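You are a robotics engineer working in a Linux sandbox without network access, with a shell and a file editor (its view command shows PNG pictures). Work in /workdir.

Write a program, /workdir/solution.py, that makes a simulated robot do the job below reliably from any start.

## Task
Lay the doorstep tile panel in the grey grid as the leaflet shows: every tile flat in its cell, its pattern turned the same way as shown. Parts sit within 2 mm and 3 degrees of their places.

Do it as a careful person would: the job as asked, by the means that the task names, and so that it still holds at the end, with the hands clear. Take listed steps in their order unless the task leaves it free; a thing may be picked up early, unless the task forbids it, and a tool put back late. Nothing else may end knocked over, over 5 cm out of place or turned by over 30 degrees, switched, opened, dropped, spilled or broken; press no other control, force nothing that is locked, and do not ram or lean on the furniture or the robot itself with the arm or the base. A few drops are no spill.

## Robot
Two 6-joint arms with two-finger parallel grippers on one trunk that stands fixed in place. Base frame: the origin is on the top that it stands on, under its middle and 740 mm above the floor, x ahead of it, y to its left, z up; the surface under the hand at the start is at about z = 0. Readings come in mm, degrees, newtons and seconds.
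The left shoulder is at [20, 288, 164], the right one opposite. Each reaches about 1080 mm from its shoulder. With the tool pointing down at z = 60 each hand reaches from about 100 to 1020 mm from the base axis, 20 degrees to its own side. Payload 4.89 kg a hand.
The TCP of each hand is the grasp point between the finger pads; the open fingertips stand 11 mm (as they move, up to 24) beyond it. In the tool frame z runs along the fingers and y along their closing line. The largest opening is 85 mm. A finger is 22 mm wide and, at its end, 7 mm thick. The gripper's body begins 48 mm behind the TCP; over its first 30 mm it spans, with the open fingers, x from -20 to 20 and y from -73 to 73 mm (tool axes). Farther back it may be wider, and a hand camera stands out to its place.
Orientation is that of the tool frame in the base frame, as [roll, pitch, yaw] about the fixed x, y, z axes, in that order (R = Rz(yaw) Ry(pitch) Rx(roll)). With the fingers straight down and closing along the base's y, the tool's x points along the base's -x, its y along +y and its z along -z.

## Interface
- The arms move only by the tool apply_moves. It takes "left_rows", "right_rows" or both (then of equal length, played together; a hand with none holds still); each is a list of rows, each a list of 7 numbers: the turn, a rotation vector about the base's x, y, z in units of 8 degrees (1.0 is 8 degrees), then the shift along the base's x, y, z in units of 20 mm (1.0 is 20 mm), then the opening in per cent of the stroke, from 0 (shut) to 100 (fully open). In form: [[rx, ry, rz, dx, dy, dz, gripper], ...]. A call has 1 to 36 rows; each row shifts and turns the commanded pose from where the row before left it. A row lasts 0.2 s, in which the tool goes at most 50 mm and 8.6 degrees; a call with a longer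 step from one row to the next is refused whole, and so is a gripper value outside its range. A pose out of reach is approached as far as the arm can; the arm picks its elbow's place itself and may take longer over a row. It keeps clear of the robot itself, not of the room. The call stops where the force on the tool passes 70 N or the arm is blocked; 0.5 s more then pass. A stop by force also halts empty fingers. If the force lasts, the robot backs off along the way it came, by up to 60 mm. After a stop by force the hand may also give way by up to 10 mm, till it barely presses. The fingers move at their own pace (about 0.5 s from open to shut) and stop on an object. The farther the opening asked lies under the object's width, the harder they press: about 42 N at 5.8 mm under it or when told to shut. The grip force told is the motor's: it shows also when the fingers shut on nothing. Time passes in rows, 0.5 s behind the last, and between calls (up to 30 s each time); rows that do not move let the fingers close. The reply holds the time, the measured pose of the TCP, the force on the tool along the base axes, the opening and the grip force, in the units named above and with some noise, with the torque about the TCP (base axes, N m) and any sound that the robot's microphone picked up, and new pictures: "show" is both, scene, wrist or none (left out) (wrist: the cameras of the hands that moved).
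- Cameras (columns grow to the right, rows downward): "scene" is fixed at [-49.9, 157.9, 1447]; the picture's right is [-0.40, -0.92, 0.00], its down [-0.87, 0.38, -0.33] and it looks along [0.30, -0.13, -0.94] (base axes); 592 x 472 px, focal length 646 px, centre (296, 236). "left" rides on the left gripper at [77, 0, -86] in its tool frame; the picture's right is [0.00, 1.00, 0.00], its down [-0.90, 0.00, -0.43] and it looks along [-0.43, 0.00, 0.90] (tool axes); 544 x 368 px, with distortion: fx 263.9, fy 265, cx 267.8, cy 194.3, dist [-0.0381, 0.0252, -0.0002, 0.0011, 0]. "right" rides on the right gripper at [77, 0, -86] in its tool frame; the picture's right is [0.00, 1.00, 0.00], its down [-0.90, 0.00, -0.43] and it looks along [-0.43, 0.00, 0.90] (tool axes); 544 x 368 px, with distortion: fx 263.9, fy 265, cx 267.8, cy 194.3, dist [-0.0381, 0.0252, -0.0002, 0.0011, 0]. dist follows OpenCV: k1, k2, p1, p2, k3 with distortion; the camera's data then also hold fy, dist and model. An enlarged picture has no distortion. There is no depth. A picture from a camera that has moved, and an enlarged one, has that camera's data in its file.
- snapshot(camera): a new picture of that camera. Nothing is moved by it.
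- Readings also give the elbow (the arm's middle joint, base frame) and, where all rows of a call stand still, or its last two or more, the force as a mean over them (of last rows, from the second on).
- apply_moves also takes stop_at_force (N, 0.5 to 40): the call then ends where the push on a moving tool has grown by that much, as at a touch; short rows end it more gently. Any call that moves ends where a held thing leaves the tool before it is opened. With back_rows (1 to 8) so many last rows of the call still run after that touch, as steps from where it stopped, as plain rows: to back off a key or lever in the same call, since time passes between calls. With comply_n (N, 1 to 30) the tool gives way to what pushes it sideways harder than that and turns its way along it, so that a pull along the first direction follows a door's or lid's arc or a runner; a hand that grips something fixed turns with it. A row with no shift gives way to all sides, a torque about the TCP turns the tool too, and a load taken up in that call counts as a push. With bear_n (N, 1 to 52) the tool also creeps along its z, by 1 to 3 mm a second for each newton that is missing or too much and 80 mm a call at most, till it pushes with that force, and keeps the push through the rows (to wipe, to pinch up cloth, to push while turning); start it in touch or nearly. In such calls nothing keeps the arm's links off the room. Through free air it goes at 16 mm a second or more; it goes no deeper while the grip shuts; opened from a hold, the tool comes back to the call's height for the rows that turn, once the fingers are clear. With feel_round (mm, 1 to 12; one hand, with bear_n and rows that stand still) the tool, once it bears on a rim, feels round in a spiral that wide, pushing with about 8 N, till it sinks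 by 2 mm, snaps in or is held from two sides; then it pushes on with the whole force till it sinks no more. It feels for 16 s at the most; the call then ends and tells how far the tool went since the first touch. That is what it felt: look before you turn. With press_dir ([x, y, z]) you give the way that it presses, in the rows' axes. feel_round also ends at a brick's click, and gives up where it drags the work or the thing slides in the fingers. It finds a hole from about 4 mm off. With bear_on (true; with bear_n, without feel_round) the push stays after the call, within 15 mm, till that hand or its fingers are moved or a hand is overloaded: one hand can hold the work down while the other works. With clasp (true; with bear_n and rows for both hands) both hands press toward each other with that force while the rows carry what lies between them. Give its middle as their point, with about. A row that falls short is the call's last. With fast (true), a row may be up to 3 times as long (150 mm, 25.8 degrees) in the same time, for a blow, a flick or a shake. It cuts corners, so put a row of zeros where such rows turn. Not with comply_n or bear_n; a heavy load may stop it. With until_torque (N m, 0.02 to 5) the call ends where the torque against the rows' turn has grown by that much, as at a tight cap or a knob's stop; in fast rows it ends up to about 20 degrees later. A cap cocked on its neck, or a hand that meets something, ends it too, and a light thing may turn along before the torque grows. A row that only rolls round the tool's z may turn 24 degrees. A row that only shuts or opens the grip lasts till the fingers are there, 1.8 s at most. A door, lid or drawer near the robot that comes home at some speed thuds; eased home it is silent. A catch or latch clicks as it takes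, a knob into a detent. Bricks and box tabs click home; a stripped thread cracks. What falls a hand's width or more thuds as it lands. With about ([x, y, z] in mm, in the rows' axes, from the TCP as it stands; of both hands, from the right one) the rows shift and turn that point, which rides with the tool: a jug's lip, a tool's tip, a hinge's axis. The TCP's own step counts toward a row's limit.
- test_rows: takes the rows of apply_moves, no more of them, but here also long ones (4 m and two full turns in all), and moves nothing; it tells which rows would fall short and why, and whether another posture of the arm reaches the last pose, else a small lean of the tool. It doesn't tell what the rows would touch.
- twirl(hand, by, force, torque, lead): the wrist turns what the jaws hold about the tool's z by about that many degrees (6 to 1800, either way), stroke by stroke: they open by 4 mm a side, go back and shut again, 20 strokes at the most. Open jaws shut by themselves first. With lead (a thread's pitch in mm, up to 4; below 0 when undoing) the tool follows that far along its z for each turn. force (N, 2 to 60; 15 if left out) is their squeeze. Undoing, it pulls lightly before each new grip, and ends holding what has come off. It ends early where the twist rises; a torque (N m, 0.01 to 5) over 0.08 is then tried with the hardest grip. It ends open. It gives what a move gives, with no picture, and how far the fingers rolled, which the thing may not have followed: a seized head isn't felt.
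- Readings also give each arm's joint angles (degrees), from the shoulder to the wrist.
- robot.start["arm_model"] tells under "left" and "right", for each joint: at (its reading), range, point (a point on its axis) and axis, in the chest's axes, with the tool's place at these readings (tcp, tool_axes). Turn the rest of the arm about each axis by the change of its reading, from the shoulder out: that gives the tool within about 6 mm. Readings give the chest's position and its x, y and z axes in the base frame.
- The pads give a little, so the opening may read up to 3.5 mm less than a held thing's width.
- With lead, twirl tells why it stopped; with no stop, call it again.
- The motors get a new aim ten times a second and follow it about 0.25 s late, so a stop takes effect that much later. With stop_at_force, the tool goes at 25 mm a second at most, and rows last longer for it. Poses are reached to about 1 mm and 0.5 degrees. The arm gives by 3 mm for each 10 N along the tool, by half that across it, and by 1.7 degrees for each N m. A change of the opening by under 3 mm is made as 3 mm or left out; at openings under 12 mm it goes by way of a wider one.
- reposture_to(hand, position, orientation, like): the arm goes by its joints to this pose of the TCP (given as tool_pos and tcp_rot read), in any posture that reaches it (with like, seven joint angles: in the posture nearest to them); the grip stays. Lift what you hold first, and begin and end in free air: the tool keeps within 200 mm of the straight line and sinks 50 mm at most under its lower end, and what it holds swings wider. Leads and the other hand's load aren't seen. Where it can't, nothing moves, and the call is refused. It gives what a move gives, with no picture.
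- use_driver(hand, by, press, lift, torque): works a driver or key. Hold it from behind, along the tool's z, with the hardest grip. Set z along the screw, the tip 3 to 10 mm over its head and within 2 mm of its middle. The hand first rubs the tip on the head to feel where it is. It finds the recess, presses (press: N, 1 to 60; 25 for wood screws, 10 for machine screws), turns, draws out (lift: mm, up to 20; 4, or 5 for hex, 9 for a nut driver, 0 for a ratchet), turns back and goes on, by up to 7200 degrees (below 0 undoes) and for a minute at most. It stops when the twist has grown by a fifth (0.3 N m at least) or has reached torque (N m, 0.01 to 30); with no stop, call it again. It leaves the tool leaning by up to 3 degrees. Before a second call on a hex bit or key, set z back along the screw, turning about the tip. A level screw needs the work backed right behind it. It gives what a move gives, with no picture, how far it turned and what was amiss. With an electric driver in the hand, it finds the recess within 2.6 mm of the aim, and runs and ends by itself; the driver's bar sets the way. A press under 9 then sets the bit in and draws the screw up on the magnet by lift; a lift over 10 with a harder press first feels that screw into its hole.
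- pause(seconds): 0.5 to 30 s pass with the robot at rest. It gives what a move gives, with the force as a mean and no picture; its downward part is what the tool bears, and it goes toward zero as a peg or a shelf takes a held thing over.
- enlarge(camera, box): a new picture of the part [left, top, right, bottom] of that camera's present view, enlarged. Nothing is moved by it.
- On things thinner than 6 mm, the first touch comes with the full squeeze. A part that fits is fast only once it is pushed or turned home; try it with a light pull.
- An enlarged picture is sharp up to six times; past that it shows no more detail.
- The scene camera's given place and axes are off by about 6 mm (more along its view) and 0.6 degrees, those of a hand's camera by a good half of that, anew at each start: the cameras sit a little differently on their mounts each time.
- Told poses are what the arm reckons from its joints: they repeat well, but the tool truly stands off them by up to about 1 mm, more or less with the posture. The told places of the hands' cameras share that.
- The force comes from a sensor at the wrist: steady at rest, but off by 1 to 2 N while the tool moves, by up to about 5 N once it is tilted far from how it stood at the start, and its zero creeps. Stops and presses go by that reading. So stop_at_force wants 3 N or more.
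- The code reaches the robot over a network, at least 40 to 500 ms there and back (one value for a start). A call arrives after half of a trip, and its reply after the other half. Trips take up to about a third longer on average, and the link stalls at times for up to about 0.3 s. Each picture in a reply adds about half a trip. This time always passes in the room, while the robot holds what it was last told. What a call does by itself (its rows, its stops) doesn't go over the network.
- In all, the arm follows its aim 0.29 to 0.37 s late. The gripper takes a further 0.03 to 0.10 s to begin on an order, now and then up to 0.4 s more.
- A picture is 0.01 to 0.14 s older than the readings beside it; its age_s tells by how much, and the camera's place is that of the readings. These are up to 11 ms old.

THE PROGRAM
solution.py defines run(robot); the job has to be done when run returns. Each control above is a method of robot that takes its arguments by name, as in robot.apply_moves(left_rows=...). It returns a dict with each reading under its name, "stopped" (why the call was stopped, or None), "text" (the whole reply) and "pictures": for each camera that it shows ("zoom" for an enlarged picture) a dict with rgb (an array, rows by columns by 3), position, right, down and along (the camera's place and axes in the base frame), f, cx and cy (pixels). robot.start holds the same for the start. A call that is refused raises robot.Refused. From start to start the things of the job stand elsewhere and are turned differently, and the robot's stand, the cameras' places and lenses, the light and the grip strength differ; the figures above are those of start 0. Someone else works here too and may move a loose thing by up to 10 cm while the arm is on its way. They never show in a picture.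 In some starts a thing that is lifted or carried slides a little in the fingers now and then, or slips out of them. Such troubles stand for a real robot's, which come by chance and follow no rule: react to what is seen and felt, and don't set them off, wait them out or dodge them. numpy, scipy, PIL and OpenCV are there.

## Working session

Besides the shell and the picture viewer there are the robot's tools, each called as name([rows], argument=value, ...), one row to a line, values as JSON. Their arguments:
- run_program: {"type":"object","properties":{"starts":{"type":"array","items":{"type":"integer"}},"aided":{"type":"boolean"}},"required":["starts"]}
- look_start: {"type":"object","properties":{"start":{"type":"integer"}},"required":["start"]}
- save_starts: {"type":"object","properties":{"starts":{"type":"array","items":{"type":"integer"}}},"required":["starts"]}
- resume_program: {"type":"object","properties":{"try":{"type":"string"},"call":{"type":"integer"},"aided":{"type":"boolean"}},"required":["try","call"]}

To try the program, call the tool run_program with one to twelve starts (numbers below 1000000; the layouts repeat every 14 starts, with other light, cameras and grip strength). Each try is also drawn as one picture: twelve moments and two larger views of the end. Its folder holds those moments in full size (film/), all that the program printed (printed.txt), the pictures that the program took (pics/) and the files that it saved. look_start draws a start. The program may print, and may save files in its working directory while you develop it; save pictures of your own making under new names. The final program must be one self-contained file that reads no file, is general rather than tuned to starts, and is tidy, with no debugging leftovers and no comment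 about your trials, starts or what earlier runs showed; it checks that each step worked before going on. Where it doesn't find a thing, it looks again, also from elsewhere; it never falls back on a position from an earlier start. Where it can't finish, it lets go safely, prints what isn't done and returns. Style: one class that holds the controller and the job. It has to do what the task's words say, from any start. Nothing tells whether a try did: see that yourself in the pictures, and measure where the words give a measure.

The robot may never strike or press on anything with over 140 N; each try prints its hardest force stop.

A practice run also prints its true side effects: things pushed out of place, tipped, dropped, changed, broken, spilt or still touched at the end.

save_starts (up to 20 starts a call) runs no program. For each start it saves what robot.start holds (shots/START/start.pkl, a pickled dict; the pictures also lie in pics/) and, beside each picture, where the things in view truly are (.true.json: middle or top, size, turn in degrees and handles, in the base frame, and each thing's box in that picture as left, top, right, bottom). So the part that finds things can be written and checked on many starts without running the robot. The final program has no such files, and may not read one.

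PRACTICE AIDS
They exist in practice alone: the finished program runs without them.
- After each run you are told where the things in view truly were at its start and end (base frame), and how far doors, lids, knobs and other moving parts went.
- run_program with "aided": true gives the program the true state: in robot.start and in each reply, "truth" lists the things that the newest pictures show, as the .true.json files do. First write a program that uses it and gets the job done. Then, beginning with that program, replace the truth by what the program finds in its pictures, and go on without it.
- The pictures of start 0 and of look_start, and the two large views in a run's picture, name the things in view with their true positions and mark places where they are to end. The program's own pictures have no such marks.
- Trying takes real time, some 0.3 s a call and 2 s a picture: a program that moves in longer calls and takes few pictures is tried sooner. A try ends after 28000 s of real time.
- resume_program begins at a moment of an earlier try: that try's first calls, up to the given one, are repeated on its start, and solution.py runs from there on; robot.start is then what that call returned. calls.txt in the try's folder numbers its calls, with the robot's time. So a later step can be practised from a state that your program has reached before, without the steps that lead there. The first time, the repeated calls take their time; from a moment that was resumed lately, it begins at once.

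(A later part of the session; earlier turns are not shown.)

```bash
cd /workdir; for s in 34 37 41 45; do echo == $s; grep -E "RESULT|STOP|= find_standing|= take_standing True|= recover_standing|= lay False|Error|= push_over" runs/032_start$s/log.txt | sed -E 's/ +/ /g; s/ 0\. 0\. \]/]/g; s/\] \[[-0-9. ]+\] w/] w/' | cut -c1-190 | head -40; done
```

```text
== 34
 164 228.8 RESULT drop triangle [(90, [440.0, -46.0, 1.0])]
 306 425.1 = find_standing [[441.66 -45.96 12. 94.31], [ 305.66 -143.56 12. 137.18], [ 286.46 -124.36 12. -51.34]] w 34.0 [-0.6, 0.1, 0.5] (20s)
 311 439.4 = take_standing True [441.5 -45.7 63.4 94.2 -0.2 0.1] w 11.9 [-0.5, 0.0, -0.4] (8s)
 323 462.8 = push_over None [240.6 99.1 113. 94.2 0.3 -0.3] w 45.2 [-0.3, 0.3, -0.5] (7s)
 323 462.8 = recover_standing True (43s)
 344 497.5 RESULT drop triangle [(90, [391.0, -261.0, 18.0])]
 606 856.4 = find_standing [[ 305.43 -147.06 12. 171.48], [ 284.63 -126.26 12. -77.06], [ 251.03 -227.06 18. -179.95], [ 223.83 -180.66 23. 94.31]] w 40.3 [-0.2, -0.3, 0.8] (15s)
 650 959.1 = recover_standing False (69s)
1037 1503.2 = find_standing [[ 321.94 -146.16 12. -179.95], [ 353.94 -123.76 12. -128.51], [ 285.14 -126.96 12. -77.06], [ 224.34 -186.16 18. 94.31]] w 39.9 [-0.2, -0.1, 0.3] (17s)
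1091 1629.6 = recover_standing False (95s)
1312 1937.0 = find_standing [[ 320.93 -145.65 12. -179.95], [330.53 -73.65 12. -34.19], [354.53 -99.25 12. 128.61], [ 285.73 -126.45 12. -68.49]] w 34.0 [-0.5, -0.1, 0.5] (14s)
1374 2081.5 = recover_standing False (81s)
1374 2081.5 = lay False (271s)
1540 2332.3 = find_standing [[ 358.53 -109.65 12. 85.74], [ 321.73 -146.45 12. -179.95], [ 390.53 -253.65 12. 85.74], [331.33 -74.45 12. -34.19]] w 20.1 [-0.5, 0.3, 0.5] (18s)
1577 2419.2 = take_standing True [ 391.1 -253.9 62. -94.1 0.1 0.1] w 11.9 [-0.3, 0.2, -0.5] (8s)
1589 2441.3 = push_over None [ 398.7 -320.7 113. -94.1 -0.4 0. ] w 45.2 [-0.2, 0.1, -0.3] (7s)
1589 2441.3 = recover_standing True (69s)
1843 2802.5 RESULT drop sawtooth []
1932 2959.9 = find_standing [[ 311.88 -228.38 12. -0.47], [ 238.28 -165.98 18. 89.88], [ 412.68 -143.58 12. -90.35], [ 223.88 -125.98 23. 89.88]] w 33.7 [-0.8, 0.3, 0.8] (15s)
1974 3055.2 = recover_standing False (61s)
2118 3291.3 = find_standing [[ 414.39 -142.41 12. -90.35], [ 366.39 -112.01 23. -90.35], [ 313.59 -262.41 18. 176.77], [ 308.79 -225.61 23. 0.]] w 32.7 [-0.3, 0.4, 1.1] (18s)
2162 3391.3 = recover_standing False (68s)
2162 3391.3 = lay False (166s)
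2290 3608.8 = find_standing [[ 413.59 -143.21 12. -90.35], [ 306.39 -208.81 12. -0.47], [ 275.99 -111.21 23. 89.88]] w 20.1 [-1.1, 0.9, 0.8] (16s)
2336 3719.2 = recover_standing False (76s)
2336 3719.2 = lay False (191s)
2469 3931.1 = find_standing [[ 411.19 -115.21 12. -90.35], [ 310.39 -268.81 18. 176.77], [303.99 -3.21 18. 179.77], [235.19 -78.41 23. -90.35]] w 20.5 [-0.3, 1.2, 0.2] (20s)
2521 4049.8 = recover_standing False (80s)
2521 4049.8 = lay False (199s)
2650 4251.0 = find_standing [[298.39 -0.81 18. -0.47], [ 231.19 -109.61 23. -90.35], [336.79 -0.81 23. -0.47], [ 298.39 -253.61 18. 176.77]] w 19.5 [-0.6, 0.8, 0.5] (16s)
2704 4375.7 = recover_standing False (76s)
2704 4375.7 = lay False (180s)
2742 4429.0 RESULT end []
== 37
 107 156.2 RESULT drop triangle [(90, [385.0, -23.0, 18.0])]
 252 377.3 = find_standing [[383.3 -15.72 12. 102.89]] w 34.1 [0.0, -0.9, 0.3] (22s)
 257 391.3 = take_standing True [383.5 -15.2 62.4 102.7 0.1 0.4] w 12.0 [0.5, -1.3, -1.3] (9s)
 269 416.3 = push_over None [441.1 277.2 113.5 102.7 -0.3 -0.2] w 45.6 [0.3, -0.8, 0.0] (9s)
 269 416.3 = recover_standing True (48s)
 295 456.2 RESULT drop triangle [(141, [202.0, 188.0, 5.0])]
 410 647.8 = find_standing [[199.28 196.74 12. 51.44], [ 50.48 337.54 18. 120.03]] w 34.1 [1.4, -0.1, 1.0] (15s)
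 414 656.8 STOP stopped in row 3 (left hand): the held thing left the tool; the commanded pose is now the measured one
 416 662.8 = recover_standing False (23s)
 579 921.5 STOP stopped in row 12 (left hand): the force on the tool passed its limit at 73 N (the readings are from after the stop); the commanded pose is now the measured one
 841 1327.1 STOP stopped in row 16 (left hand): the held thing left the tool; the commanded pose is now the measured one
 925 1462.8 STOP stopped in row 18 (left hand): the held thing left the tool; the commanded pose is now the measured one
 985 1563.8 RESULT drop sawtooth [(180, [141.0, 54.0, 6.0])]
1090 1766.0 = find_standing [[268.13 160.31 12. 179.77], [136.93 49.91 18. -90.35], [180.13 53.11 23. -90.35], [234.53 145.91 23. 0.]] w 33.5 [1.9, 0.3, 1.1] (26s)
1136 1877.4 = recover_standing False (90s)
1136 1877.4 = lay False (338s)
1270 2116.5 = find_standing [[360.13 49.11 12. -90.35], [280.13 154.71 18. 179.77], [140.93 69.91 18. -90.35], [411.33 -34.09 18. 3.]] w 19.6 [0.8, 0.2, 0.9] (17s)
1332 2263.1 = recover_standing False (84s)
1332 2263.1 = lay False (214s)
1459 2484.0 = find_standing [[501.73 -65.29 23. -90.35], [501.73 -92.49 23. 89.88], [293.73 -74.89 23. 0.], [588.13 -4.49 12. -90.35]] w 20.0 [0.4, 0.4, 0.6] (20s)
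1473 2521.3 = recover_standing False (37s)
1473 2521.3 = lay False (141s)
1606 2767.5 = find_standing [[177.73 13.91 12. 89.88], [283.33 -77.29 23. -0.47], [177.73 -35.69 12. -87.35], [248.13 -77.29 23. 0.]] w 44.9 [0.8, 0.0, 0.6] (19s)
1668 2916.5 = recover_standing False (91s)
1668 2916.5 = lay False (209s)
1706 2971.5 RESULT end [('flowe', 0, 12.0), ('black', 0, 12.0), ('black', 0, 12.0), ('black', 180, 12.0), ('black', 0, 12.0), ('red o', 0, 12.0), ('green', 0, 12.0), ('red o', 0, 12.0), ('gr
== 41
 118 167.2 RESULT drop triangle [(90, [434.0, 32.0, 18.0])]
 958 1398.5 = find_standing [[431.74 39.51 12. 111.46], [ 465.34 -35.69 18. -171.37]] w 40.3 [-0.4, 0.9, -0.6] (19s)
 963 1411.2 = take_standing True [431.6 40. 62.2 111.5 0.2 0.2] w 12.1 [0.5, 0.2, -1.1] (8s)
 975 1434.5 = push_over None [ 421.3 -144.1 113.4 111.5 -0. 0.2] w 45.3 [0.4, 0.2, -1.2] (8s)
 975 1434.5 = recover_standing True (41s)
1033 1529.3 RESULT drop triangle [(30, [435.0, 61.0, 6.0])]
1357 2008.0 STOP stopped in row 5 (right hand): the arm was blocked (hand on something outside); the commanded pose is now the measured one
1563 2313.5 = find_standing [[ 676.96 -701.01 23. -51.34]] w 40.0 [0.2, 0.3, 0.5] (13s)
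1565 2313.5 STOP stopped in row 18 (right hand): the force on the tool passed its limit at 86 N (the readings are from after the stop); the commanded pose is now the measured one
1565 2320.1 = recover_standing False (16s)
1565 2320.1 = lay False (457s)
1588 2357.8 STOP stopped in row 20 (right hand): the arm was blocked (hand on something outside); the commanded pose is now the measured one
1728 2572.1 = find_standing [] w 45.6 [0.1, 0.6, 0.0] (14s)
1728 2572.1 = recover_standing False (14s)
1728 2572.1 = lay False (186s)
1895 2833.0 = find_standing [] w 45.3 [-0.2, 0.4, 0.3] (13s)
1895 2833.0 = recover_standing False (13s)
1895 2833.0 = lay False (188s)
2113 3155.2 STOP stopped in row 7 (right hand): the arm was blocked (hand on something outside); the commanded pose is now the measured one
2113 3158.3 = find_standing [] w 40.0 [0.0, 0.9, 0.6] (18s)
2113 3158.3 = recover_standing False (18s)
2113 3158.3 = lay False (255s)
2139 3207.4 RESULT end [('flowe', 0, 6.0), ('black', 90, 1.0), ('black', 0, 12.0), ('black', 0, 12.0), ('black', 0, 12.0), ('red o', 0, 6.0), ('green', 0, 6.0), ('red o', 0, 6.0), ('green', 
== 45
 111 147.1 RESULT drop triangle [(0, [301.0, -117.0, 6.0])]
 146 195.5 RESULT drop triangle [(90, [223.0, -97.0, 18.0])]
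 408 547.3 STOP stopped in row 10 (right hand): the held thing left the tool; the commanded pose is now the measured one
 754 1032.6 = find_standing [[214.43 -94.25 12. 162.9], [252.83 1.75 12. 171.48], [304.03 54.55 12. 120.03], [283.23 3.35 12. 17.15]] w 34.1 [-0.6, -0.5, -1.5] (19s)
 759 1044.7 = take_standing True [214.6 -94.2 62.1 162.7 -0.2 0. ] w 12.1 [-0.5, -0.8, -1.4] (7s)
 771 1066.3 = push_over None [ 172.9 -133.2 113.1 162.7 -0.1 -0.4] w 45.6 [-0.1, -0.3, -0.7] (8s)
 771 1066.3 = recover_standing True (40s)
1034 1433.9 STOP stopped in row 7 (left hand): the held thing left the tool; the commanded pose is now the measured one
1348 1887.9 RESULT end [('flowe', 0, 12.0), ('black', 0, 12.0), ('black', 0, 12.0), ('black', 0, 12.0), ('black', 0, 12.0), ('red o', 0, 12.0), ('green', 0, 12.0), ('red o', 0, 12.0), ('gree
```

```bash
cd /workdir; f(){ awk -v a=$2 -v b=$3 '$1>=a&&$1<=b' runs/032_start$1/log.txt | grep -vE "fit |look v|ROUTE|touch_down|settle|sight_grid|measure_held|survey|= examine None| examine [lr]" | sed -E 's/ +/ /g' | cut -c1-${4:-170}; }; f 41 118 620 150 | head -70
```

```text
 118 167.2 RESULT drop triangle [(90, [434.0, 32.0, 18.0])]
 118 167.2 let_go right
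 120 171.3 = let_go [419.74 42.58 75.57 -59.47 -0.2 0.3 ] [419. 42.8 160.3 120.3 0.2 -0.3] w 34.1 [0.4, 0.2, -0.5] (2s)
 149 204.5 GO FAILED right [469.24 312.5 210.4 0.1 20.1 0. ] [469.4 222.5 205.4 0.1 20.1 0. ] None [-inf]
 255 349.5 = examine {kind=triangle pose=[286.2 121.46 21.93 45.11 -5.71 -7.67]} [150. 141.5 185.2 89.7 20.2 0. ] w 85.0 [0.6, -0.5, 0.1] (5s)
 255 349.5 pick {kind=triangle pose=[286.2 121.46 21.93 45.11 -5.71 -7.67]} [-31.28 31.28 7. 45. 0. 0. ] {hand=left way=[left, 0, 0] tool=[284.5 121.7
 262 356.2 = pick None [233.6 163.8 101.2 45.3 -5.6 -7.6] w 40.3 [0.2, 0.0, -1.0] (5s)
 270 362.5 GO FAILED left [171.32 244.57 144.2 59.8 20. -0.3 ] [242. 203.6 139.2 59.8 20. -0.3] None [-59.37]
 348 472.3 = examine {kind=triangle pose=[121.18 14.96 12. -74.59 0. 0. ]} [ 370.5 -328.6 350.4 60.1 20.1 0.1] w 34.1 [0.3, 1.1, -0.3] (1s)
 381 527.2 = examine {kind=triangle pose=[123.54 15.65 12. -74.97 0. 0. ]} [ -8.2 -244.1 326.1 30.2 -9.7 -0.2] w 34.1 [1.1, 0.3, 0.5] (2s)
 394 545.0 = examine {kind=triangle pose=[286.01 61.83 25.37 134.94 5.18 -1.12]} [148.9 140.2 184.8 89.9 20. 0.2] w 40.3 [0.6, -0.7, -0.3] (4s)
 394 545.0 pick {kind=triangle pose=[286.01 61.83 25.37 134.94 5.18 -1.12]} [-31.28 31.28 7. 45. 0. 0. ] {hand=left way=[left, 180, 0] tool=[285.21 62
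 401 553.9 = pick None [322.6 108.5 105.4 -45.1 -5.4 1.1] w 40.3 [-0.1, -0.3, -0.2] (6s)
 536 764.7 = examine {kind=triangle pose=[348.56 117.41 18.96 -45.07 -0.95 1.35]} [243.3 137.3 186.5 60. 5.3 0.2] w 40.3 [0.8, -0.7, 0.1] (3s)
 540 767.4 pick {kind=triangle pose=[348.56 117.41 18.96 -45.07 -0.95 1.35]} [-31.28 31.28 7. 45. 0. 0. ] {hand=left way=[left, 180, 0] tool=[348.26 1
 547 774.4 = pick None [305.5 75.6 100.5 134.9 0.6 -1.3] w 40.3 [0.1, 0.2, -0.2] (5s)
```

```bash
cd /workdir; f(){ awk -v a=$2 -v b=$3 '$1>=a&&$1<=b' runs/032_start$1/log.txt | grep -vE "fit |look v|ROUTE|touch_down|settle|sight_grid|measure_held|survey|= examine None| examine [lr]" | sed -E 's/ +/ /g' | cut -c1-${4:-170}; }; f 41 1033 1590 170 | tail -62; echo; f 37 560 585 220
```

```text
1229 1814.2 = pick None [412.2 41.2 89.7 -88.5 13.6 -28.4] w 40.0 [1.1, 0.5, -0.2] (4s)
1229 1814.2 drag {kind=triangle pose=[428.03 60.28 16.89 98.5 0.37 31.06]} [ 31.28 31.28 7. -45. 0. 0. ]
1229 1814.2 remeasure {kind=triangle pose=[428.03 60.28 16.89 98.5 0.37 31.06]}
1235 1825.5 = examine {kind=triangle pose=[427.01 59.78 16.59 98.51 0.21 27.52]} [441.2 131.6 85.2 29.8 20.1 -0.3] w 40.0 [0.6, -1.3, -0.1] (2s)
1235 1825.5 = remeasure None (7s)
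1235 1825.5 = drag None (10s)
1235 1825.5 drag {kind=triangle pose=[427.01 59.78 16.59 98.51 0.21 27.52]} [ 31.28 31.28 7. -45. 0. 0. ]
1235 1825.5 remeasure {kind=triangle pose=[427.01 59.78 16.59 98.51 0.21 27.52]}
1241 1835.7 = examine {kind=triangle pose=[427.69 59.58 16.08 98.53 0.58 29.3 ]} [483.2 52.9 100. -89.7 -9.9 0.1] w 40.0 [0.3, -0.7, -0.8] (2s)
1241 1835.7 = remeasure None (6s)
1241 1835.7 = drag None (9s)
1241 1835.7 drag {kind=triangle pose=[427.69 59.58 16.08 98.53 0.58 29.3 ]} [ 31.28 31.28 7. -45. 0. 0. ]
1241 1835.7 remeasure {kind=triangle pose=[427.69 59.58 16.08 98.53 0.58 29.3 ]}
1247 1844.9 = remeasure None (7s)
1247 1844.9 = drag None (10s)
1265 1873.0 = examine {kind=triangle pose=[429.06 57.73 12. 98.71 0. 0. ]} [385.6 231.6 204.2 30.1 19.9 0.1] w 34.1 [-0.4, 0.6, -0.1] (2s)
1269 1875.8 drag {kind=triangle pose=[429.06 57.73 12. 98.71 0. 0. ]} [ 31.28 31.28 7. -45. 0. 0. ]
1278 1889.7 = examine {kind=triangle pose=[427.36 60.05 16.34 98.65 -0.56 28.84]} [402.7 112.7 106. 30.3 -0.3 0.3] w 30.1 [0.2, 0.2, -0.4] (3s)
1278 1889.7 rub left [433.36 58.39 36.13 30. 0. 0. ] [23.18 6.21 0. ] 9.00
1285 1903.5 = rub -0.36 [457. 65.1 87.6 30.2 0.2 -0. ] w 30.1 [0.5, -0.3, -1.1] (8s)
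1286 1903.5 = drag None (18s)
1349 2003.1 = examine {kind=triangle pose=[ 611.82 -568.1 12. -55.1 0. 0. ]} [ 508.9 -382.9 352.4 -89.8 5.2 0.1] w 34.1 [-0.1, -0.3, 0.6] (4s)
1351 2003.1 pick {kind=triangle pose=[ 611.82 -568.1 12. -55.1 0. 0. ]} [ 31.28 31.28 7. -45. 0. 0. ] {hand=right way=[right, 0, 0] tool=[ 611.82 -568.1 22.33 -55.1 0. 0.
1355 2008.0 = pick None [ 612.1 -568.3 87.7 -55.2 0. -0.1] w 40.0 [-0.6, 0.6, 0.6] (4s)
1357 2008.0 STOP stopped in row 5 (right hand): the arm was blocked (hand on something outside); the commanded pose is now the measured one
1357 2012.6 GO FAILED right [ 635.94 -611.1 134.22 -60. 20. 0. ] [ 620.7 -591.4 129.1 -59.2 17.5 -0.1] stopped in row 5 (right hand): the arm was blocked (hand on somethi
1375 2036.4 GO FAILED right [ 659.04 -652.93 139.5 -120.1 20. -0.1 ] [ 654.3 -648.4 136.9 -120.4 20.1 2.1] None [35.57]
1377 2038.6 GO FAILED right [ 513.16 -568.47 139.5 -120.1 20. -0.1 ] [ 518.3 -572.8 142.6 -119.7 20.2 -2.4] None [63.93]
1427 2110.7 = examine {kind=triangle pose=[ 612.16 -567.41 12. -55.23 0. 0. ]} [ 510.2 -383.3 353.1 -90.1 5.3 -0.1] w 40.0 [-0.4, 0.7, 0.8] (4s)
1432 2114.5 pick {kind=triangle pose=[ 612.16 -567.41 12. -55.23 0. 0. ]} [ 31.28 31.28 7. -45. 0. 0. ] {hand=right way=[right, 180, 0] tool=[ 612.16 -567.41 22.33 124.77
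1436 2121.7 = pick None [ 613.5 -566.7 88.1 124.7 -0.2 -0.1] w 40.0 [-0.2, 0.8, 0.7] (5s)
1546 2295.5 recover_standing triangle [ 31.28 31.28 7. -45. 0. 0. ]
1546 2295.5 find_standing right triangle
1548 2299.4 GO FAILED right [ 698.35 -566.78 193.75 180. -20. 0. ] [ 439.9 -610.3 330.3 -45.1 0.3 0.2] None [-83.99]
1548 2299.4 GO FAILED right [ 672.66 -506.02 193.75 -135. -20. 0. ] [ 439.9 -610.3 330.3 -45.1 0.3 0.2] None [-31.75]
1563 2313.5 GO FAILED right [ 673.55 -627.91 193.75 135. -20. 0. ] [ 612.6 -653.5 194.1 90.2 -20.1 -0.2] None [-32.64]
1563 2313.5 = find_standing [[ 676.96 -701.01 23. -51.34 0. 0. ]] [ 612.6 -653.5 194.1 90.2 -20.1 -0.2] w 40.0 [0.2, 0.3, 0.5] (13s)
1563 2313.5 take_standing right triangle [ 676.96 -701.01 23. -51.34 0. 0. ]
1565 2313.5 STOP stopped in row 18 (right hand): the force on the tool passed its limit at 86 N (the readings are from after the stop); the commanded pose is now the meas
1565 2320.1 GO FAILED right [ 676.96 -701.01 90.34 -51.34 0. 0. ] [ 663.5 -685.4 114.3 -29.2 -10.3 -1. ] stopped in row 18 (right hand): the force on the tool passed its 
1565 2320.1 = take_standing False [ 663.5 -685.4 114.3 -29.2 -10.3 -1. ] w 45.0 [-0.6, 0.7, 0.1] (3s)
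1565 2320.1 take_standing left triangle [ 676.96 -701.01 23. -51.34 0. 0. ]
1565 2320.1 = take_standing False [440.4 609.5 330.3 44.9 0.2 0.3] w 30.1 [0.6, -0.2, -0.7] (0s)
1565 2320.1 = recover_standing False (16s)
1565 2320.1 = lay False (457s)
1565 2320.1 check_panel
1568 2325.4 press_home right triangle [288.51 58.84 18.26 135.47 -0.03 -0.14] [288.51 58.84 18.26 135.47 -0.03 -0.14] 1.50
1568 2325.4 rub right [290.03 60.39 42.4 -45. 0. 0. ] [0. 0. 0.] 6.00 18.58
1574 2336.7 = rub 17.55 [290.6 60.1 106.9 -44.9 0. -0.2] w 45.0 [-0.3, 0.9, 0.2] (7s)
1574 2336.7 = press_home True [290.6 60.1 106.9 -44.9 0. -0.2] w 45.0 [-0.3, 0.9, 0.2] (7s)
1574 2336.7 press_home right triangle [ 351.07 59.35 18.35 -134.53 0.14 -0.03] [ 351.07 59.35 18.35 -134.53 0.14 -0.03] 1.50
1574 2336.7 rub right [349.52 60.87 42.48 -45. 0. 0. ] [0. 0. 0.] 6.00 18.58
1580 2347.1 = rub 17.81 [349.6 60.7 107.1 -45.4 -0.1 0.3] w 45.3 [-0.2, 0.7, -0.1] (6s)
1580 2347.1 = press_home True [349.6 60.7 107.1 -45.4 -0.1 0.3] w 45.3 [-0.2, 0.7, -0.1] (6s)
1580 2347.1 press_home right triangle [350.56 121.91 18.48 -44.53 0.03 0.14] [350.56 121.91 18.48 -44.53 0.03 0.14] 1.50
1580 2347.1 rub right [349.03 120.36 42.61 -45. 0. 0. ] [0. 0. 0.] 6.00 18.58
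1586 2357.8 = rub 17.95 [348.9 120.7 107.1 -44.9 0. -0. ] w 45.6 [0.0, 0.7, 0.3] (5s)
1586 2357.8 = press_home True [348.9 120.7 107.1 -44.9 0. -0. ] w 45.6 [0.0, 0.7, 0.3] (6s)
1586 2357.8 = check_panel None (22s)
1586 2357.8 lay triangle [ 31.28 31.28 7. -45. 0. 0. ]
1588 2357.8 STOP stopped in row 20 (right hand): the arm was blocked (hand on something outside); the commanded pose is now the measured one
1588 2363.3 GO FAILED right [ 636.29 -610.41 134.22 -60. 20. 0. ] [ 620. -579.3 133.8 -59.5 19.8 0.1] stopped in row 20 (right hand): the arm was blocked (hand on somethi

 560 893.3 = let_go [300.61 70.75 18.62 -45.16 -0.09 0.18] [302.2 69.8 103.7 134. -0.2 -0.6] w 34.8 [0.5, -1.2, -0.5] (2s)
 560 893.3 bed_in right triangle [ 31.28 -31.28 7. -135. 0. 0. ]
 562 893.3 press_home right triangle [300.56 71.01 18.68 -45.01 -0.02 0.13] [300.56 71.01 18.68 -45.01 -0.02 0.13] 1.50 False
 562 893.3 rub right [299.02 69.47 42.81 135. 0. 0. ] [0. 0. 0.] 6.00 18.79
 568 904.1 = rub 17.94 [298.6 69.6 107.2 135. -0.1 0.1] w 34.1 [0.5, -0.7, -0.1] (6s)
 568 904.1 = press_home True [298.6 69.6 107.2 135. -0.1 0.1] w 34.1 [0.5, -0.7, -0.1] (6s)
 568 904.1 = bed_in True [298.6 69.6 107.2 135. -0.1 0.1] w 34.1 [0.5, -0.7, -0.1] (7s)
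 568 904.1 = lay True (68s)
 568 904.1 lay triangle [ 31.28 31.28 7. -45. 0. 0. ]
 568 904.1 drag {kind=triangle pose=[212.72 185.41 12. 21.29 0. 0. ]} [ 31.28 31.28 7. -45. 0. 0. ]
 574 914.6 = examine {kind=triangle pose=[210.7 185.35 12. 21.45 0. 0. ]} [214.1 181.4 101.5 15.1 0.2 -0.1] w 30.0 [1.6, 1.2, -0.3] (1s)
 574 914.6 rub left [214.29 181.36 36.13 15. 0. 0. ] [20.78 12. 0. ] 9.00
 579 921.5 STOP stopped in row 12 (left hand): the force on the tool passed its limit at 73 N (the readings are from after the stop); the commanded pose is now the measured one
 581 928.3 = rub 11.56 [222.7 185.8 100.9 14.6 0. 0.1] w 30.0 [1.6, 0.4, -0.5] (9s)
 582 928.3 = examine {kind=triangle pose=[216.32 190.52 12. 21.02 0. 0. ]} [222.7 185.8 100.9 14.6 0. 0.1] w 30.0 [1.6, 0.4, -0.5] (1s)
 582 928.3 = drag None (17s)
 582 928.3 drag {kind=triangle pose=[216.32 190.52 12. 21.02 0. 0. ]} [ 31.28 31.28 7. -45. 0. 0. ]
```

```bash
cd /workdir/dev; wc -l ?_*.py; cat a_head.py; cat build.sh; ls keep keep/b
```

```text
  369 a_head.py
  277 b_vision.py
  296 c_robot.py
  263 d_see.py
  499 e_job.py
 1704 total
"""Lays the doorstep tile panel in its grey grid, step by step as on the leaflet.

The hand cameras find the grid, the leaflet and the tiles. The tiles end 3 mm
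apart, so each is held by the top few millimetres of its sides, measured in the
hand, lowered into the mouth of its cell, let go and then inspected.
Lengths are in mm, angles in degrees, poses are 4 x 4 matrices.
"""
import functools
import itertools
from types import SimpleNamespace

import cv2
import numpy as np
from scipy.ndimage import gaussian_filter1d
from scipy.optimize import least_squares
from scipy.spatial.transform import Rotation

# ------------------------------------------------------------------ the robot
SIDE = {"left": 1, "right": -1}
OTHER = {"left": "right", "right": "left"}
UPPER_ARM, FOREARM, WRIST_LINK, WRIST_TO_TCP = 425.0, 392.0, 100.0, 242.0
UPPER_ARM_OFFSET, FOREARM_OFFSET, WRIST_OFFSET = 138.0, 7.0, 134.0
STROKE, FINGER_WIDTH = 85.0, 22.0
ROW_SHIFT, ROW_TURN, MAX_ROWS = 20.0, 8.0, 36
FINGERS_DOWN = np.diag([-1.0, 1.0, -1.0, 1.0])
HIGH = 330.0  # at this height the hand passes over everything on the table

# Balls (x, y, z, radius) that wrap the camera post between the arms.
POST_BALLS = np.array(
    [(0, 0, 12, 52), (0, 0, 50, 45), (-220, 0, 920, 140)]
    + [(-0.27 * rise, 0, 100 + rise, 22) for rise in range(0, 750, 25)], float)
POST_BAR_CENTRE, POST_BAR_HALF = (-20, 0, 91), (96, 29, 12)

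# ----------------------------------------------------------------- the things
THICKNESS = 12.0
TABLE_TILE_TOP = 15.5  # a tile whose top is higher than this lies on something
RIB_TOP, RIB_HEIGHT = 11.0, 5.0
CELL_FLOOR = RIB_TOP - RIB_HEIGHT
LEAFLET_WIDTH, LEAFLET_LENGTH, LEAFLET_LEAN = 420.0, 297.0, 30.0
WORK_AREA = np.array([(-75.0, -625.0), (680.0, 625.0)])
GREY_AGAINST_WOOD = np.array([-0.12, -0.22, 0.0])
BEVEL = 0.2  # by so much a tile's flat top is smaller than its outline
GLINT = 0.6  # finer detail than this along an edge is only glint
RIM = 9.0  # the width of the band around a thing that should look unlike it

# How far each coordinate of pose() may be off when a fit begins.
ON_TABLE = (8, 8, 0.2, 15, 0.1, 0.1)
ANYHOW = (8, 8, 6, 15, 8, 8)
IN_HAND = (3, 3, 0.1, 3, 0.1, 0.1)
IN_SEAT = (1, 1, 0.1, 1, 0.05, 0.05)
GRID_NEARBY = (1.2, 1.2, 0.4, 0.3, 0.1, 0.1)
UNCALIBRATED = (8, 8, 8, 3, 0.6, 0.6)
MOUNT_SPREAD = (4, 4, 4, 0.4, 0.4, 0.4)
CALIBRATION_SUPPORT = 0.85  # the share of the grid's edges that must fit

# -------------------------------------------------------------------- the job
SURVEY_SPOTS = [(360, 110), (420, 420), (170, 540), (100, 180)]  # and their mirror images
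LOOK_BACK = 65.0  # this far back along the fingers, the camera has a tile in mid-picture
FINGER_ROOM = 14.0  # the opening beyond a tile's width
STANDING_OPENING = 45.0  # for taking a tile that stands on edge
SQUEEZE = 10.0  # the opening asked under a tile's width
SHALLOW_GRIP = 4.0  # how far the fingertips reach down the sides of a tile that is to be laid
TOUCH_FORCE, RUB_FORCE, DRAG_FORCE = 4.0, 6.0, 9.0
DRAG_STROKE = 24
RUB_CIRCLES = (1.5, 1.5, 2.5, 2.5, 3.5, 1.5)
LEANS = (0, 15, 30, -15, 45, -30, 55)
ATTEMPTS = 20  # actions spent on one cell in one round
FRUITLESS_ROUNDS = 3
FELT_FLAT = (-2.5, 0.1)  # where a seated tile's top is felt, from where it should be


# ------------------------------------------------------------------- geometry
def pose(x=0.0, y=0.0, z=0.0, yaw=0.0, pitch=0.0, roll=0.0):
    matrix = np.eye(4)
    matrix[:3, :3] = Rotation.from_euler("ZYX", [yaw, pitch, roll], degrees=True).as_matrix()
    matrix[:3, 3] = x, y, z
    return matrix


def coordinates(matrix):
    """The arguments of pose() that give this matrix."""
    return np.r_[matrix[:3, 3], Rotation.from_matrix(matrix[:3, :3]).as_euler("ZYX", degrees=True)]


def tool_pose(x, y, z, yaw=0.0, lean=0.0, roll=0.0):
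    """The tool pointing down, leaning about the line on which the fingers close."""
    return pose(x, y, z, yaw, lean, roll) @ FINGERS_DOWN


def place(matrix, points):
    return np.asarray(points, float) @ matrix[:3, :3].T + matrix[:3, 3]


def raised(matrix, by):
    return pose(z=by) @ matrix


def wrap(angle, period=360.0):
    return (angle + period / 2) % period - period / 2


def turn_between(start, end):
    return Rotation.from_matrix(end[:3, :3] @ start[:3, :3].T).as_rotvec(degrees=True)


def distance(start, end):
    return np.linalg.norm(end[:3, 3] - start[:3, 3])


def close(start, end, shift, turn):
    return distance(start, end) < shift and np.linalg.norm(turn_between(start, end)) < turn


def straight(start, end, step):
    """Evenly spaced poses on the short way from start to end."""
    turn, shift = turn_between(start, end), end[:3, 3] - start[:3, 3]
    count = int(max(np.linalg.norm(shift) / step, np.linalg.norm(turn) / ROW_TURN)) + 1
    parts = np.arange(1, count + 1)[:, None] / count
    poses = np.tile(start, (count, 1, 1))
    poses[:, :3, :3] = Rotation.from_rotvec(parts * turn, degrees=True).as_matrix() @ start[:3, :3]
    poses[:, :3, 3] += parts * shift
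    return poses


def finger_reach(opening):
    """How far the fingertips stand beyond the TCP; they swing on a link."""
    return np.sqrt(57.05 ** 2 - (opening / 2 - 5) ** 2) - 32.7


def fingertip_height(tool, opening):
    """The height of the fingertips' lowest corner."""
    corners = np.c_[rectangle(FINGER_WIDTH, opening + 14), np.full(4, finger_reach(opening))]
    return place(tool, corners)[:, 2].min()


def hand_balls(opening):
    """Balls in the tool frame that wrap fingers (the first ten), palm, camera and wrist."""
    tip, knuckle = finger_reach(opening), 42 + 0.15 * opening
    finger = [(opening / 2 + 4, tip - 10, 11), (opening / 2 + 7, tip - 28, 13),
              (opening / 2 + 13, -22, 18), (knuckle, -48, 19), (knuckle, -74, 19)]
    balls = [(0, side * y, z, radius) for y, z, radius in finger for side in (1, -1)]
    balls += [(0, 0, -68, 30), (82, 0, -92, 21), (55, 0, -105, 10), (-46, 0, -95, 25)]
    balls += [(0, 0, z, 42) for z in range(-105, -270, -32)]
    return np.array(balls, float)


def carried(poses, balls):
    """Balls that ride on the tool, at each of its poses."""
    centres = np.einsum("nij,bj->nbi", poses[:, :3, :3], balls[:, :3]) + poses[:, None, :3, 3]
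    return np.concatenate([centres, np.broadcast_to(balls[:, 3:], (*centres.shape[:2], 1))], -1)


def ball_gaps(balls, others):
    """For each pose, the least gap between its balls and the others."""
    a, b = balls[..., :3], others[..., :3]
    squared = ((a ** 2).sum(-1)[..., :, None] + (b ** 2).sum(-1)[..., None, :]
               - 2 * a @ np.swapaxes(b, -1, -2))
    gaps = np.sqrt(np.maximum(squared, 0)) - balls[..., :, None, 3] - others[..., None, :, 3]
    return gaps.min((-1, -2))


def box_gaps(balls, box, half):
    """For each pose, the least gap between its balls and a box."""
    outside = np.abs(place(np.linalg.inv(box), balls[..., :3])) - half
    return (np.linalg.norm(np.maximum(outside, 0), axis=-1) - balls[..., 3]).min(-1)


def behind_balls(eye, points, balls):
    """Which points the balls hide from the eye."""
    rays = points - eye
    length = np.linalg.norm(rays, axis=-1, keepdims=True)
    centres = balls[:, :3] - eye
    ahead = (rays / length) @ centres.T
    nearest = np.clip(ahead, 0, length)
    return ((centres ** 2).sum(-1) - 2 * ahead * nearest + nearest ** 2 < balls[:, 3] ** 2).any(-1)


def behind_solid(eye, points, frame, faces):
    """Which points a convex solid hides; a face is (outward normal, offset) in its frame."""
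    to_frame = np.linalg.inv(frame)
    eye = place(to_frame, eye)
    room = faces[:, 3] - faces[:, :3] @ eye
    rate = (place(to_frame, points) - eye) @ faces[:, :3].T
    crossing = room / np.where(abs(rate) < 1e-9, 1e-9, rate)
    enters = np.where(rate <= -1e-9, crossing, 0).max(-1)
    return enters < np.where(rate > -1e-9, crossing, 1).min(-1).clip(max=1)


def box_faces(half):
    return np.c_[np.r_[np.eye(3), -np.eye(3)], np.r_[half, half]]


# ------------------------------------------------- the tiles and their cells
def rectangle(length, width):
    return np.array([(1, 1), (-1, 1), (-1, -1), (1, -1)]) * (length / 2, width / 2)


def disc(x, y, radius):
    angles = np.radians(np.arange(0, 360, 7.5))
    return np.c_[np.cos(angles), np.sin(angles)] * radius + (x, y)


def side_faces(polygon):
    """The sides of a convex, anticlockwise polygon as (outward normal, offset)."""
    along = np.roll(polygon, -1, 0) - polygon
    normals = np.c_[along[:, 1], -along[:, 0]] / np.linalg.norm(along, axis=1)[:, None]
    return np.c_[normals, np.zeros(len(polygon)), (normals * polygon).sum(1)]


def signed_depth(faces, points):
    """How far points lie inside a polygon's sides (below 0: outside)."""
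    sides = faces[faces[:, 2] == 0]
    return (sides[:, 3] - points[..., :2] @ sides[:, :2].T).min(-1)


def paint_at(layers, points):
    paint = np.full(points.shape[:-1], "", "U5")
    inside = signed_depth(side_faces(layers[0][1]), points) > 0
    for colour, polygon in layers:
        paint[inside & (signed_depth(side_faces(polygon), points) > 0)] = colour
    return paint


def edge_marks(layers, spacing):
    """Points on the outline and the pattern's edges, with normals and the colour they leave."""
    points, normals, colours = [], [], []
    for index, (_, polygon) in enumerate(layers):
        lengths = np.linalg.norm(np.roll(polygon, -1, 0) - polygon, axis=1)
        starts = np.r_[0, np.cumsum(lengths)]
        for run in np.arange(spacing / 2, starts[-1], spacing):
            side = np.searchsorted(starts, run) - 1
            normal = side_faces(polygon)[side, :2]
            tangent = np.array([-normal[1], normal[0]])
            point = polygon[side] + (run - starts[side]) * tangent
            normal = normal if index == 0 else -normal
            beside = point + np.outer((-spacing / 2, 0, spacing / 2), tangent)
            before, after = (set(paint_at(layers, beside + way * normal)) for way in (-1.2, 1.2))
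            if len(before) == len(after) == 1 and before != after and before != {""} \
                    and (index == 0 or after != {""}):
                points.append([*point, 0])
                normals.append([*normal, 0])
                colours += before
    return np.array(points), np.array(normals), np.array(colours)


def flat_shape(layers, period, grips=(), thickness=THICKNESS, spacing=2.5, bevel=BEVEL):
    """A prism whose top, at z = 0, is painted in layers; the first layer is its outline.

    It looks the same again after turning by the period. A grip is the yaw of a tool
    that holds it by two opposite sides.
    """
    layers = [(colour, np.array(polygon, float)) for colour, polygon in layers]
    outline = layers[0][1]
    points, normals, leaves = edge_marks(layers, spacing)
    length, width = np.ptp(outline, axis=0)
    return SimpleNamespace(
        layers=layers, colours=list(dict.fromkeys(colour for colour, _ in layers)),
        corners=np.c_[outline, np.zeros(len(outline))], length=length, width=width,
        radius=np.linalg.norm(outline, axis=1).max(), period=period, grips=grips,
        faces=np.r_[side_faces(outline), [(0, 0, 1, 0), (0, 0, -1, thickness)]],
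        points=points, normals=normals, leaves=leaves, spacing=spacing, bevel=bevel)


TWO_WAYS, FOUR_WAYS = (0, 180), (0, 90, 180, 270)
PETALS = [("blue", disc(x, y, 9.65)) for x, y in rectangle(22.6, 22.6)]
TEETH = [("black", [(x - 13.75, -12.5), (x + 13.75, -12.5), (x, 10)]) for x in np.arange(-2.5, 3) * 27.5]
SHAPES = {
    "triangle": flat_shape([("black", [(-26.08, -13.04), (26.08, -13.04), (0, 13.04)])], 360, TWO_WAYS),
    "flower": flat_shape([("cream", rectangle(56.4, 56.4)), *PETALS, ("cream", disc(0, 0, 7.8)),
                          ("red", disc(0, 0, 5.15))], 90, FOUR_WAYS),
    "green oblong": flat_shape([("green", rectangle(81, 39))], 180, TWO_WAYS),
    "red oblong": flat_shape([("red", rectangle(81, 39))], 180, TWO_WAYS),
    "sawtooth": flat_shape([("cream", rectangle(165, 25)), *TEETH], 360, TWO_WAYS),
    "fan": flat_shape([("cream", rectangle(39, 39)), ("blue", disc(19.5, 19.5, 34.3)),
                       ("cream", disc(19.5, 19.5, 22.6)), ("red", disc(19.5, 19.5, 14.8))], 360, FOUR_WAYS),
    "grid": flat_shape([("grey", rectangle(242.4, 186.8)), ("floor", rectangle(224, 168))], 180,
                       thickness=RIB_TOP, spacing=6.0, bevel=0.0),
}
TILES = [kind for kind in SHAPES if kind != "grid"]
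GRID, GRID_LUGS = SHAPES["grid"], side_faces(rectangle(290, 26))

# A tile that stands on edge is handled by its lowest part, as if that were a narrow tile.
ON_EDGE = " on edge"
SHAPES |= {kind + ON_EDGE: flat_shape([("side", rectangle(SHAPES[kind].length, THICKNESS))], 180, TWO_WAYS)
           for kind in TILES}

# The leaflet's order: (tile, its top's pose over the middle of the grid's upper face).
SEATED = THICKNESS - RIB_HEIGHT
PANEL = (
    [("triangle", pose(yaw=yaw) @ pose(0, 44.24, SEATED)) for yaw in (45, 135, 225, 315)]
    + [("flower", pose(0, 0, SEATED, 45))]
    + [("green oblong", pose(yaw=yaw) @ pose(0, 63, SEATED)) for yaw in (90, 270)]
    + [("red oblong", pose(yaw=yaw) @ pose(0, 63, SEATED)) for yaw in (0, 180)]
    + [("sawtooth", pose(yaw=yaw) @ pose(0, 98, SEATED)) for yaw in (90, 270)]
    + [("fan", pose(yaw=yaw) @ pose(63, 63, SEATED)) for yaw in (0, 90, 180, 270)])


def panel_shape(laid):
    """The grid with the laid tiles, whose edges are clearer than its own unless they are black."""
    tiles = [(SHAPES[tile.kind], tile.cell) for tile in laid if tile.kind != "triangle"]
    marks = [(GRID.points, GRID.normals, GRID.leaves)]
    marks += [(place(cell, shape.points[::3]), shape.normals[::3] @ cell[:3, :3].T, shape.leaves[::3])
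              for shape, cell in tiles]
    points, normals, leaves = map(np.concatenate, zip(*marks))
    return SimpleNamespace(**{**vars(GRID), "points": points, "normals": normals, "leaves": leaves, "spacing": 4})


def around(frame, reach):
    return frame[:2, 3] + [[-reach], [reach]]


def same_looks(frame, period):
    return [frame @ pose(yaw=yaw) for yaw in range(0, 360, period)]


def nearest_turn(frame, like, period):
    return min(same_looks(frame, period), key=lambda turned: np.linalg.norm(turn_between(turned, like)))


def depth_in(tile, points):
    return signed_depth(SHAPES[tile.kind].faces, place(np.linalg.inv(tile.pose), points))


def tile_at(kind, frame):
    return SimpleNamespace(kind=kind, pose=frame)


def on_table(tile):
    return tile.pose[2, 3] < TABLE_TILE_TOP


def seen_at(height, view, tile):
    """The level tile at that height which would show in the same spot of the picture."""
    eye, middle = view.camera[:3, 3], tile.pose[:3, 3]
    spot = eye + (middle - eye) * (eye[2] - height) / (eye[2] - middle[2])
    return tile_at(tile.kind, pose(*spot, coordinates(tile.pose)[3]))


def alike(tile, other, shift, turn):
    turned = nearest_turn(tile.pose, other.pose, SHAPES[tile.kind].period)
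    return tile.kind == other.kind and close(turned, other.pose, shift, turn)


def collide(tile, other):
    """Whether two tiles can't both be where they are thought to be."""
    inside = max(depth_in(one, place(two.pose, 0.7 * SHAPES[two.kind].points)).max()
                 for one, two in ((tile, other), (other, tile)))
    return inside > 2 and abs(tile.pose[2, 3] - other.pose[2, 3]) < 3.5


def corner_shifts(kind, frame, goal):
    return place(frame, SHAPES[kind].corners) - place(goal, SHAPES[kind].corners)


def aside(kind, frame, goal):
    """How far the worst corner lies beside its place."""
    return np.linalg.norm(corner_shifts(kind, frame, goal)[:, :2], axis=1).max()


def carry_height(kind):
    """Of a carried tile's underside: clear of laid tiles, yet low, so that a fall does little."""
    return 21 + SHAPES[kind].length / 22


def spine(kind, count):
    """Points along the middle of a tile's top, each about half its width from its ends."""
    shape = SHAPES[kind]
    return np.outer(np.linspace(-1, 1, count), ((shape.length - shape.width) / 2, 0, 0))

cd /workdir/dev; cat a_head.py b_vision.py c_robot.py d_see.py e_job.py > /tmp/main.py
if [ "$1" = final ]; then cp /tmp/main.py ../solution.py; else cat /tmp/main.py tail.py $1 > ../solution.py; fi
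python3 -m py_compile ../solution.py; rm -rf ../__pycache__
keep:
a_head.py
b
b_vision.py
c_robot.py
d_see.py
e_job.py
final_a.py

keep/b:
a_head.py
b_vision.py
c_robot.py
d_see.py
e_job.py
```

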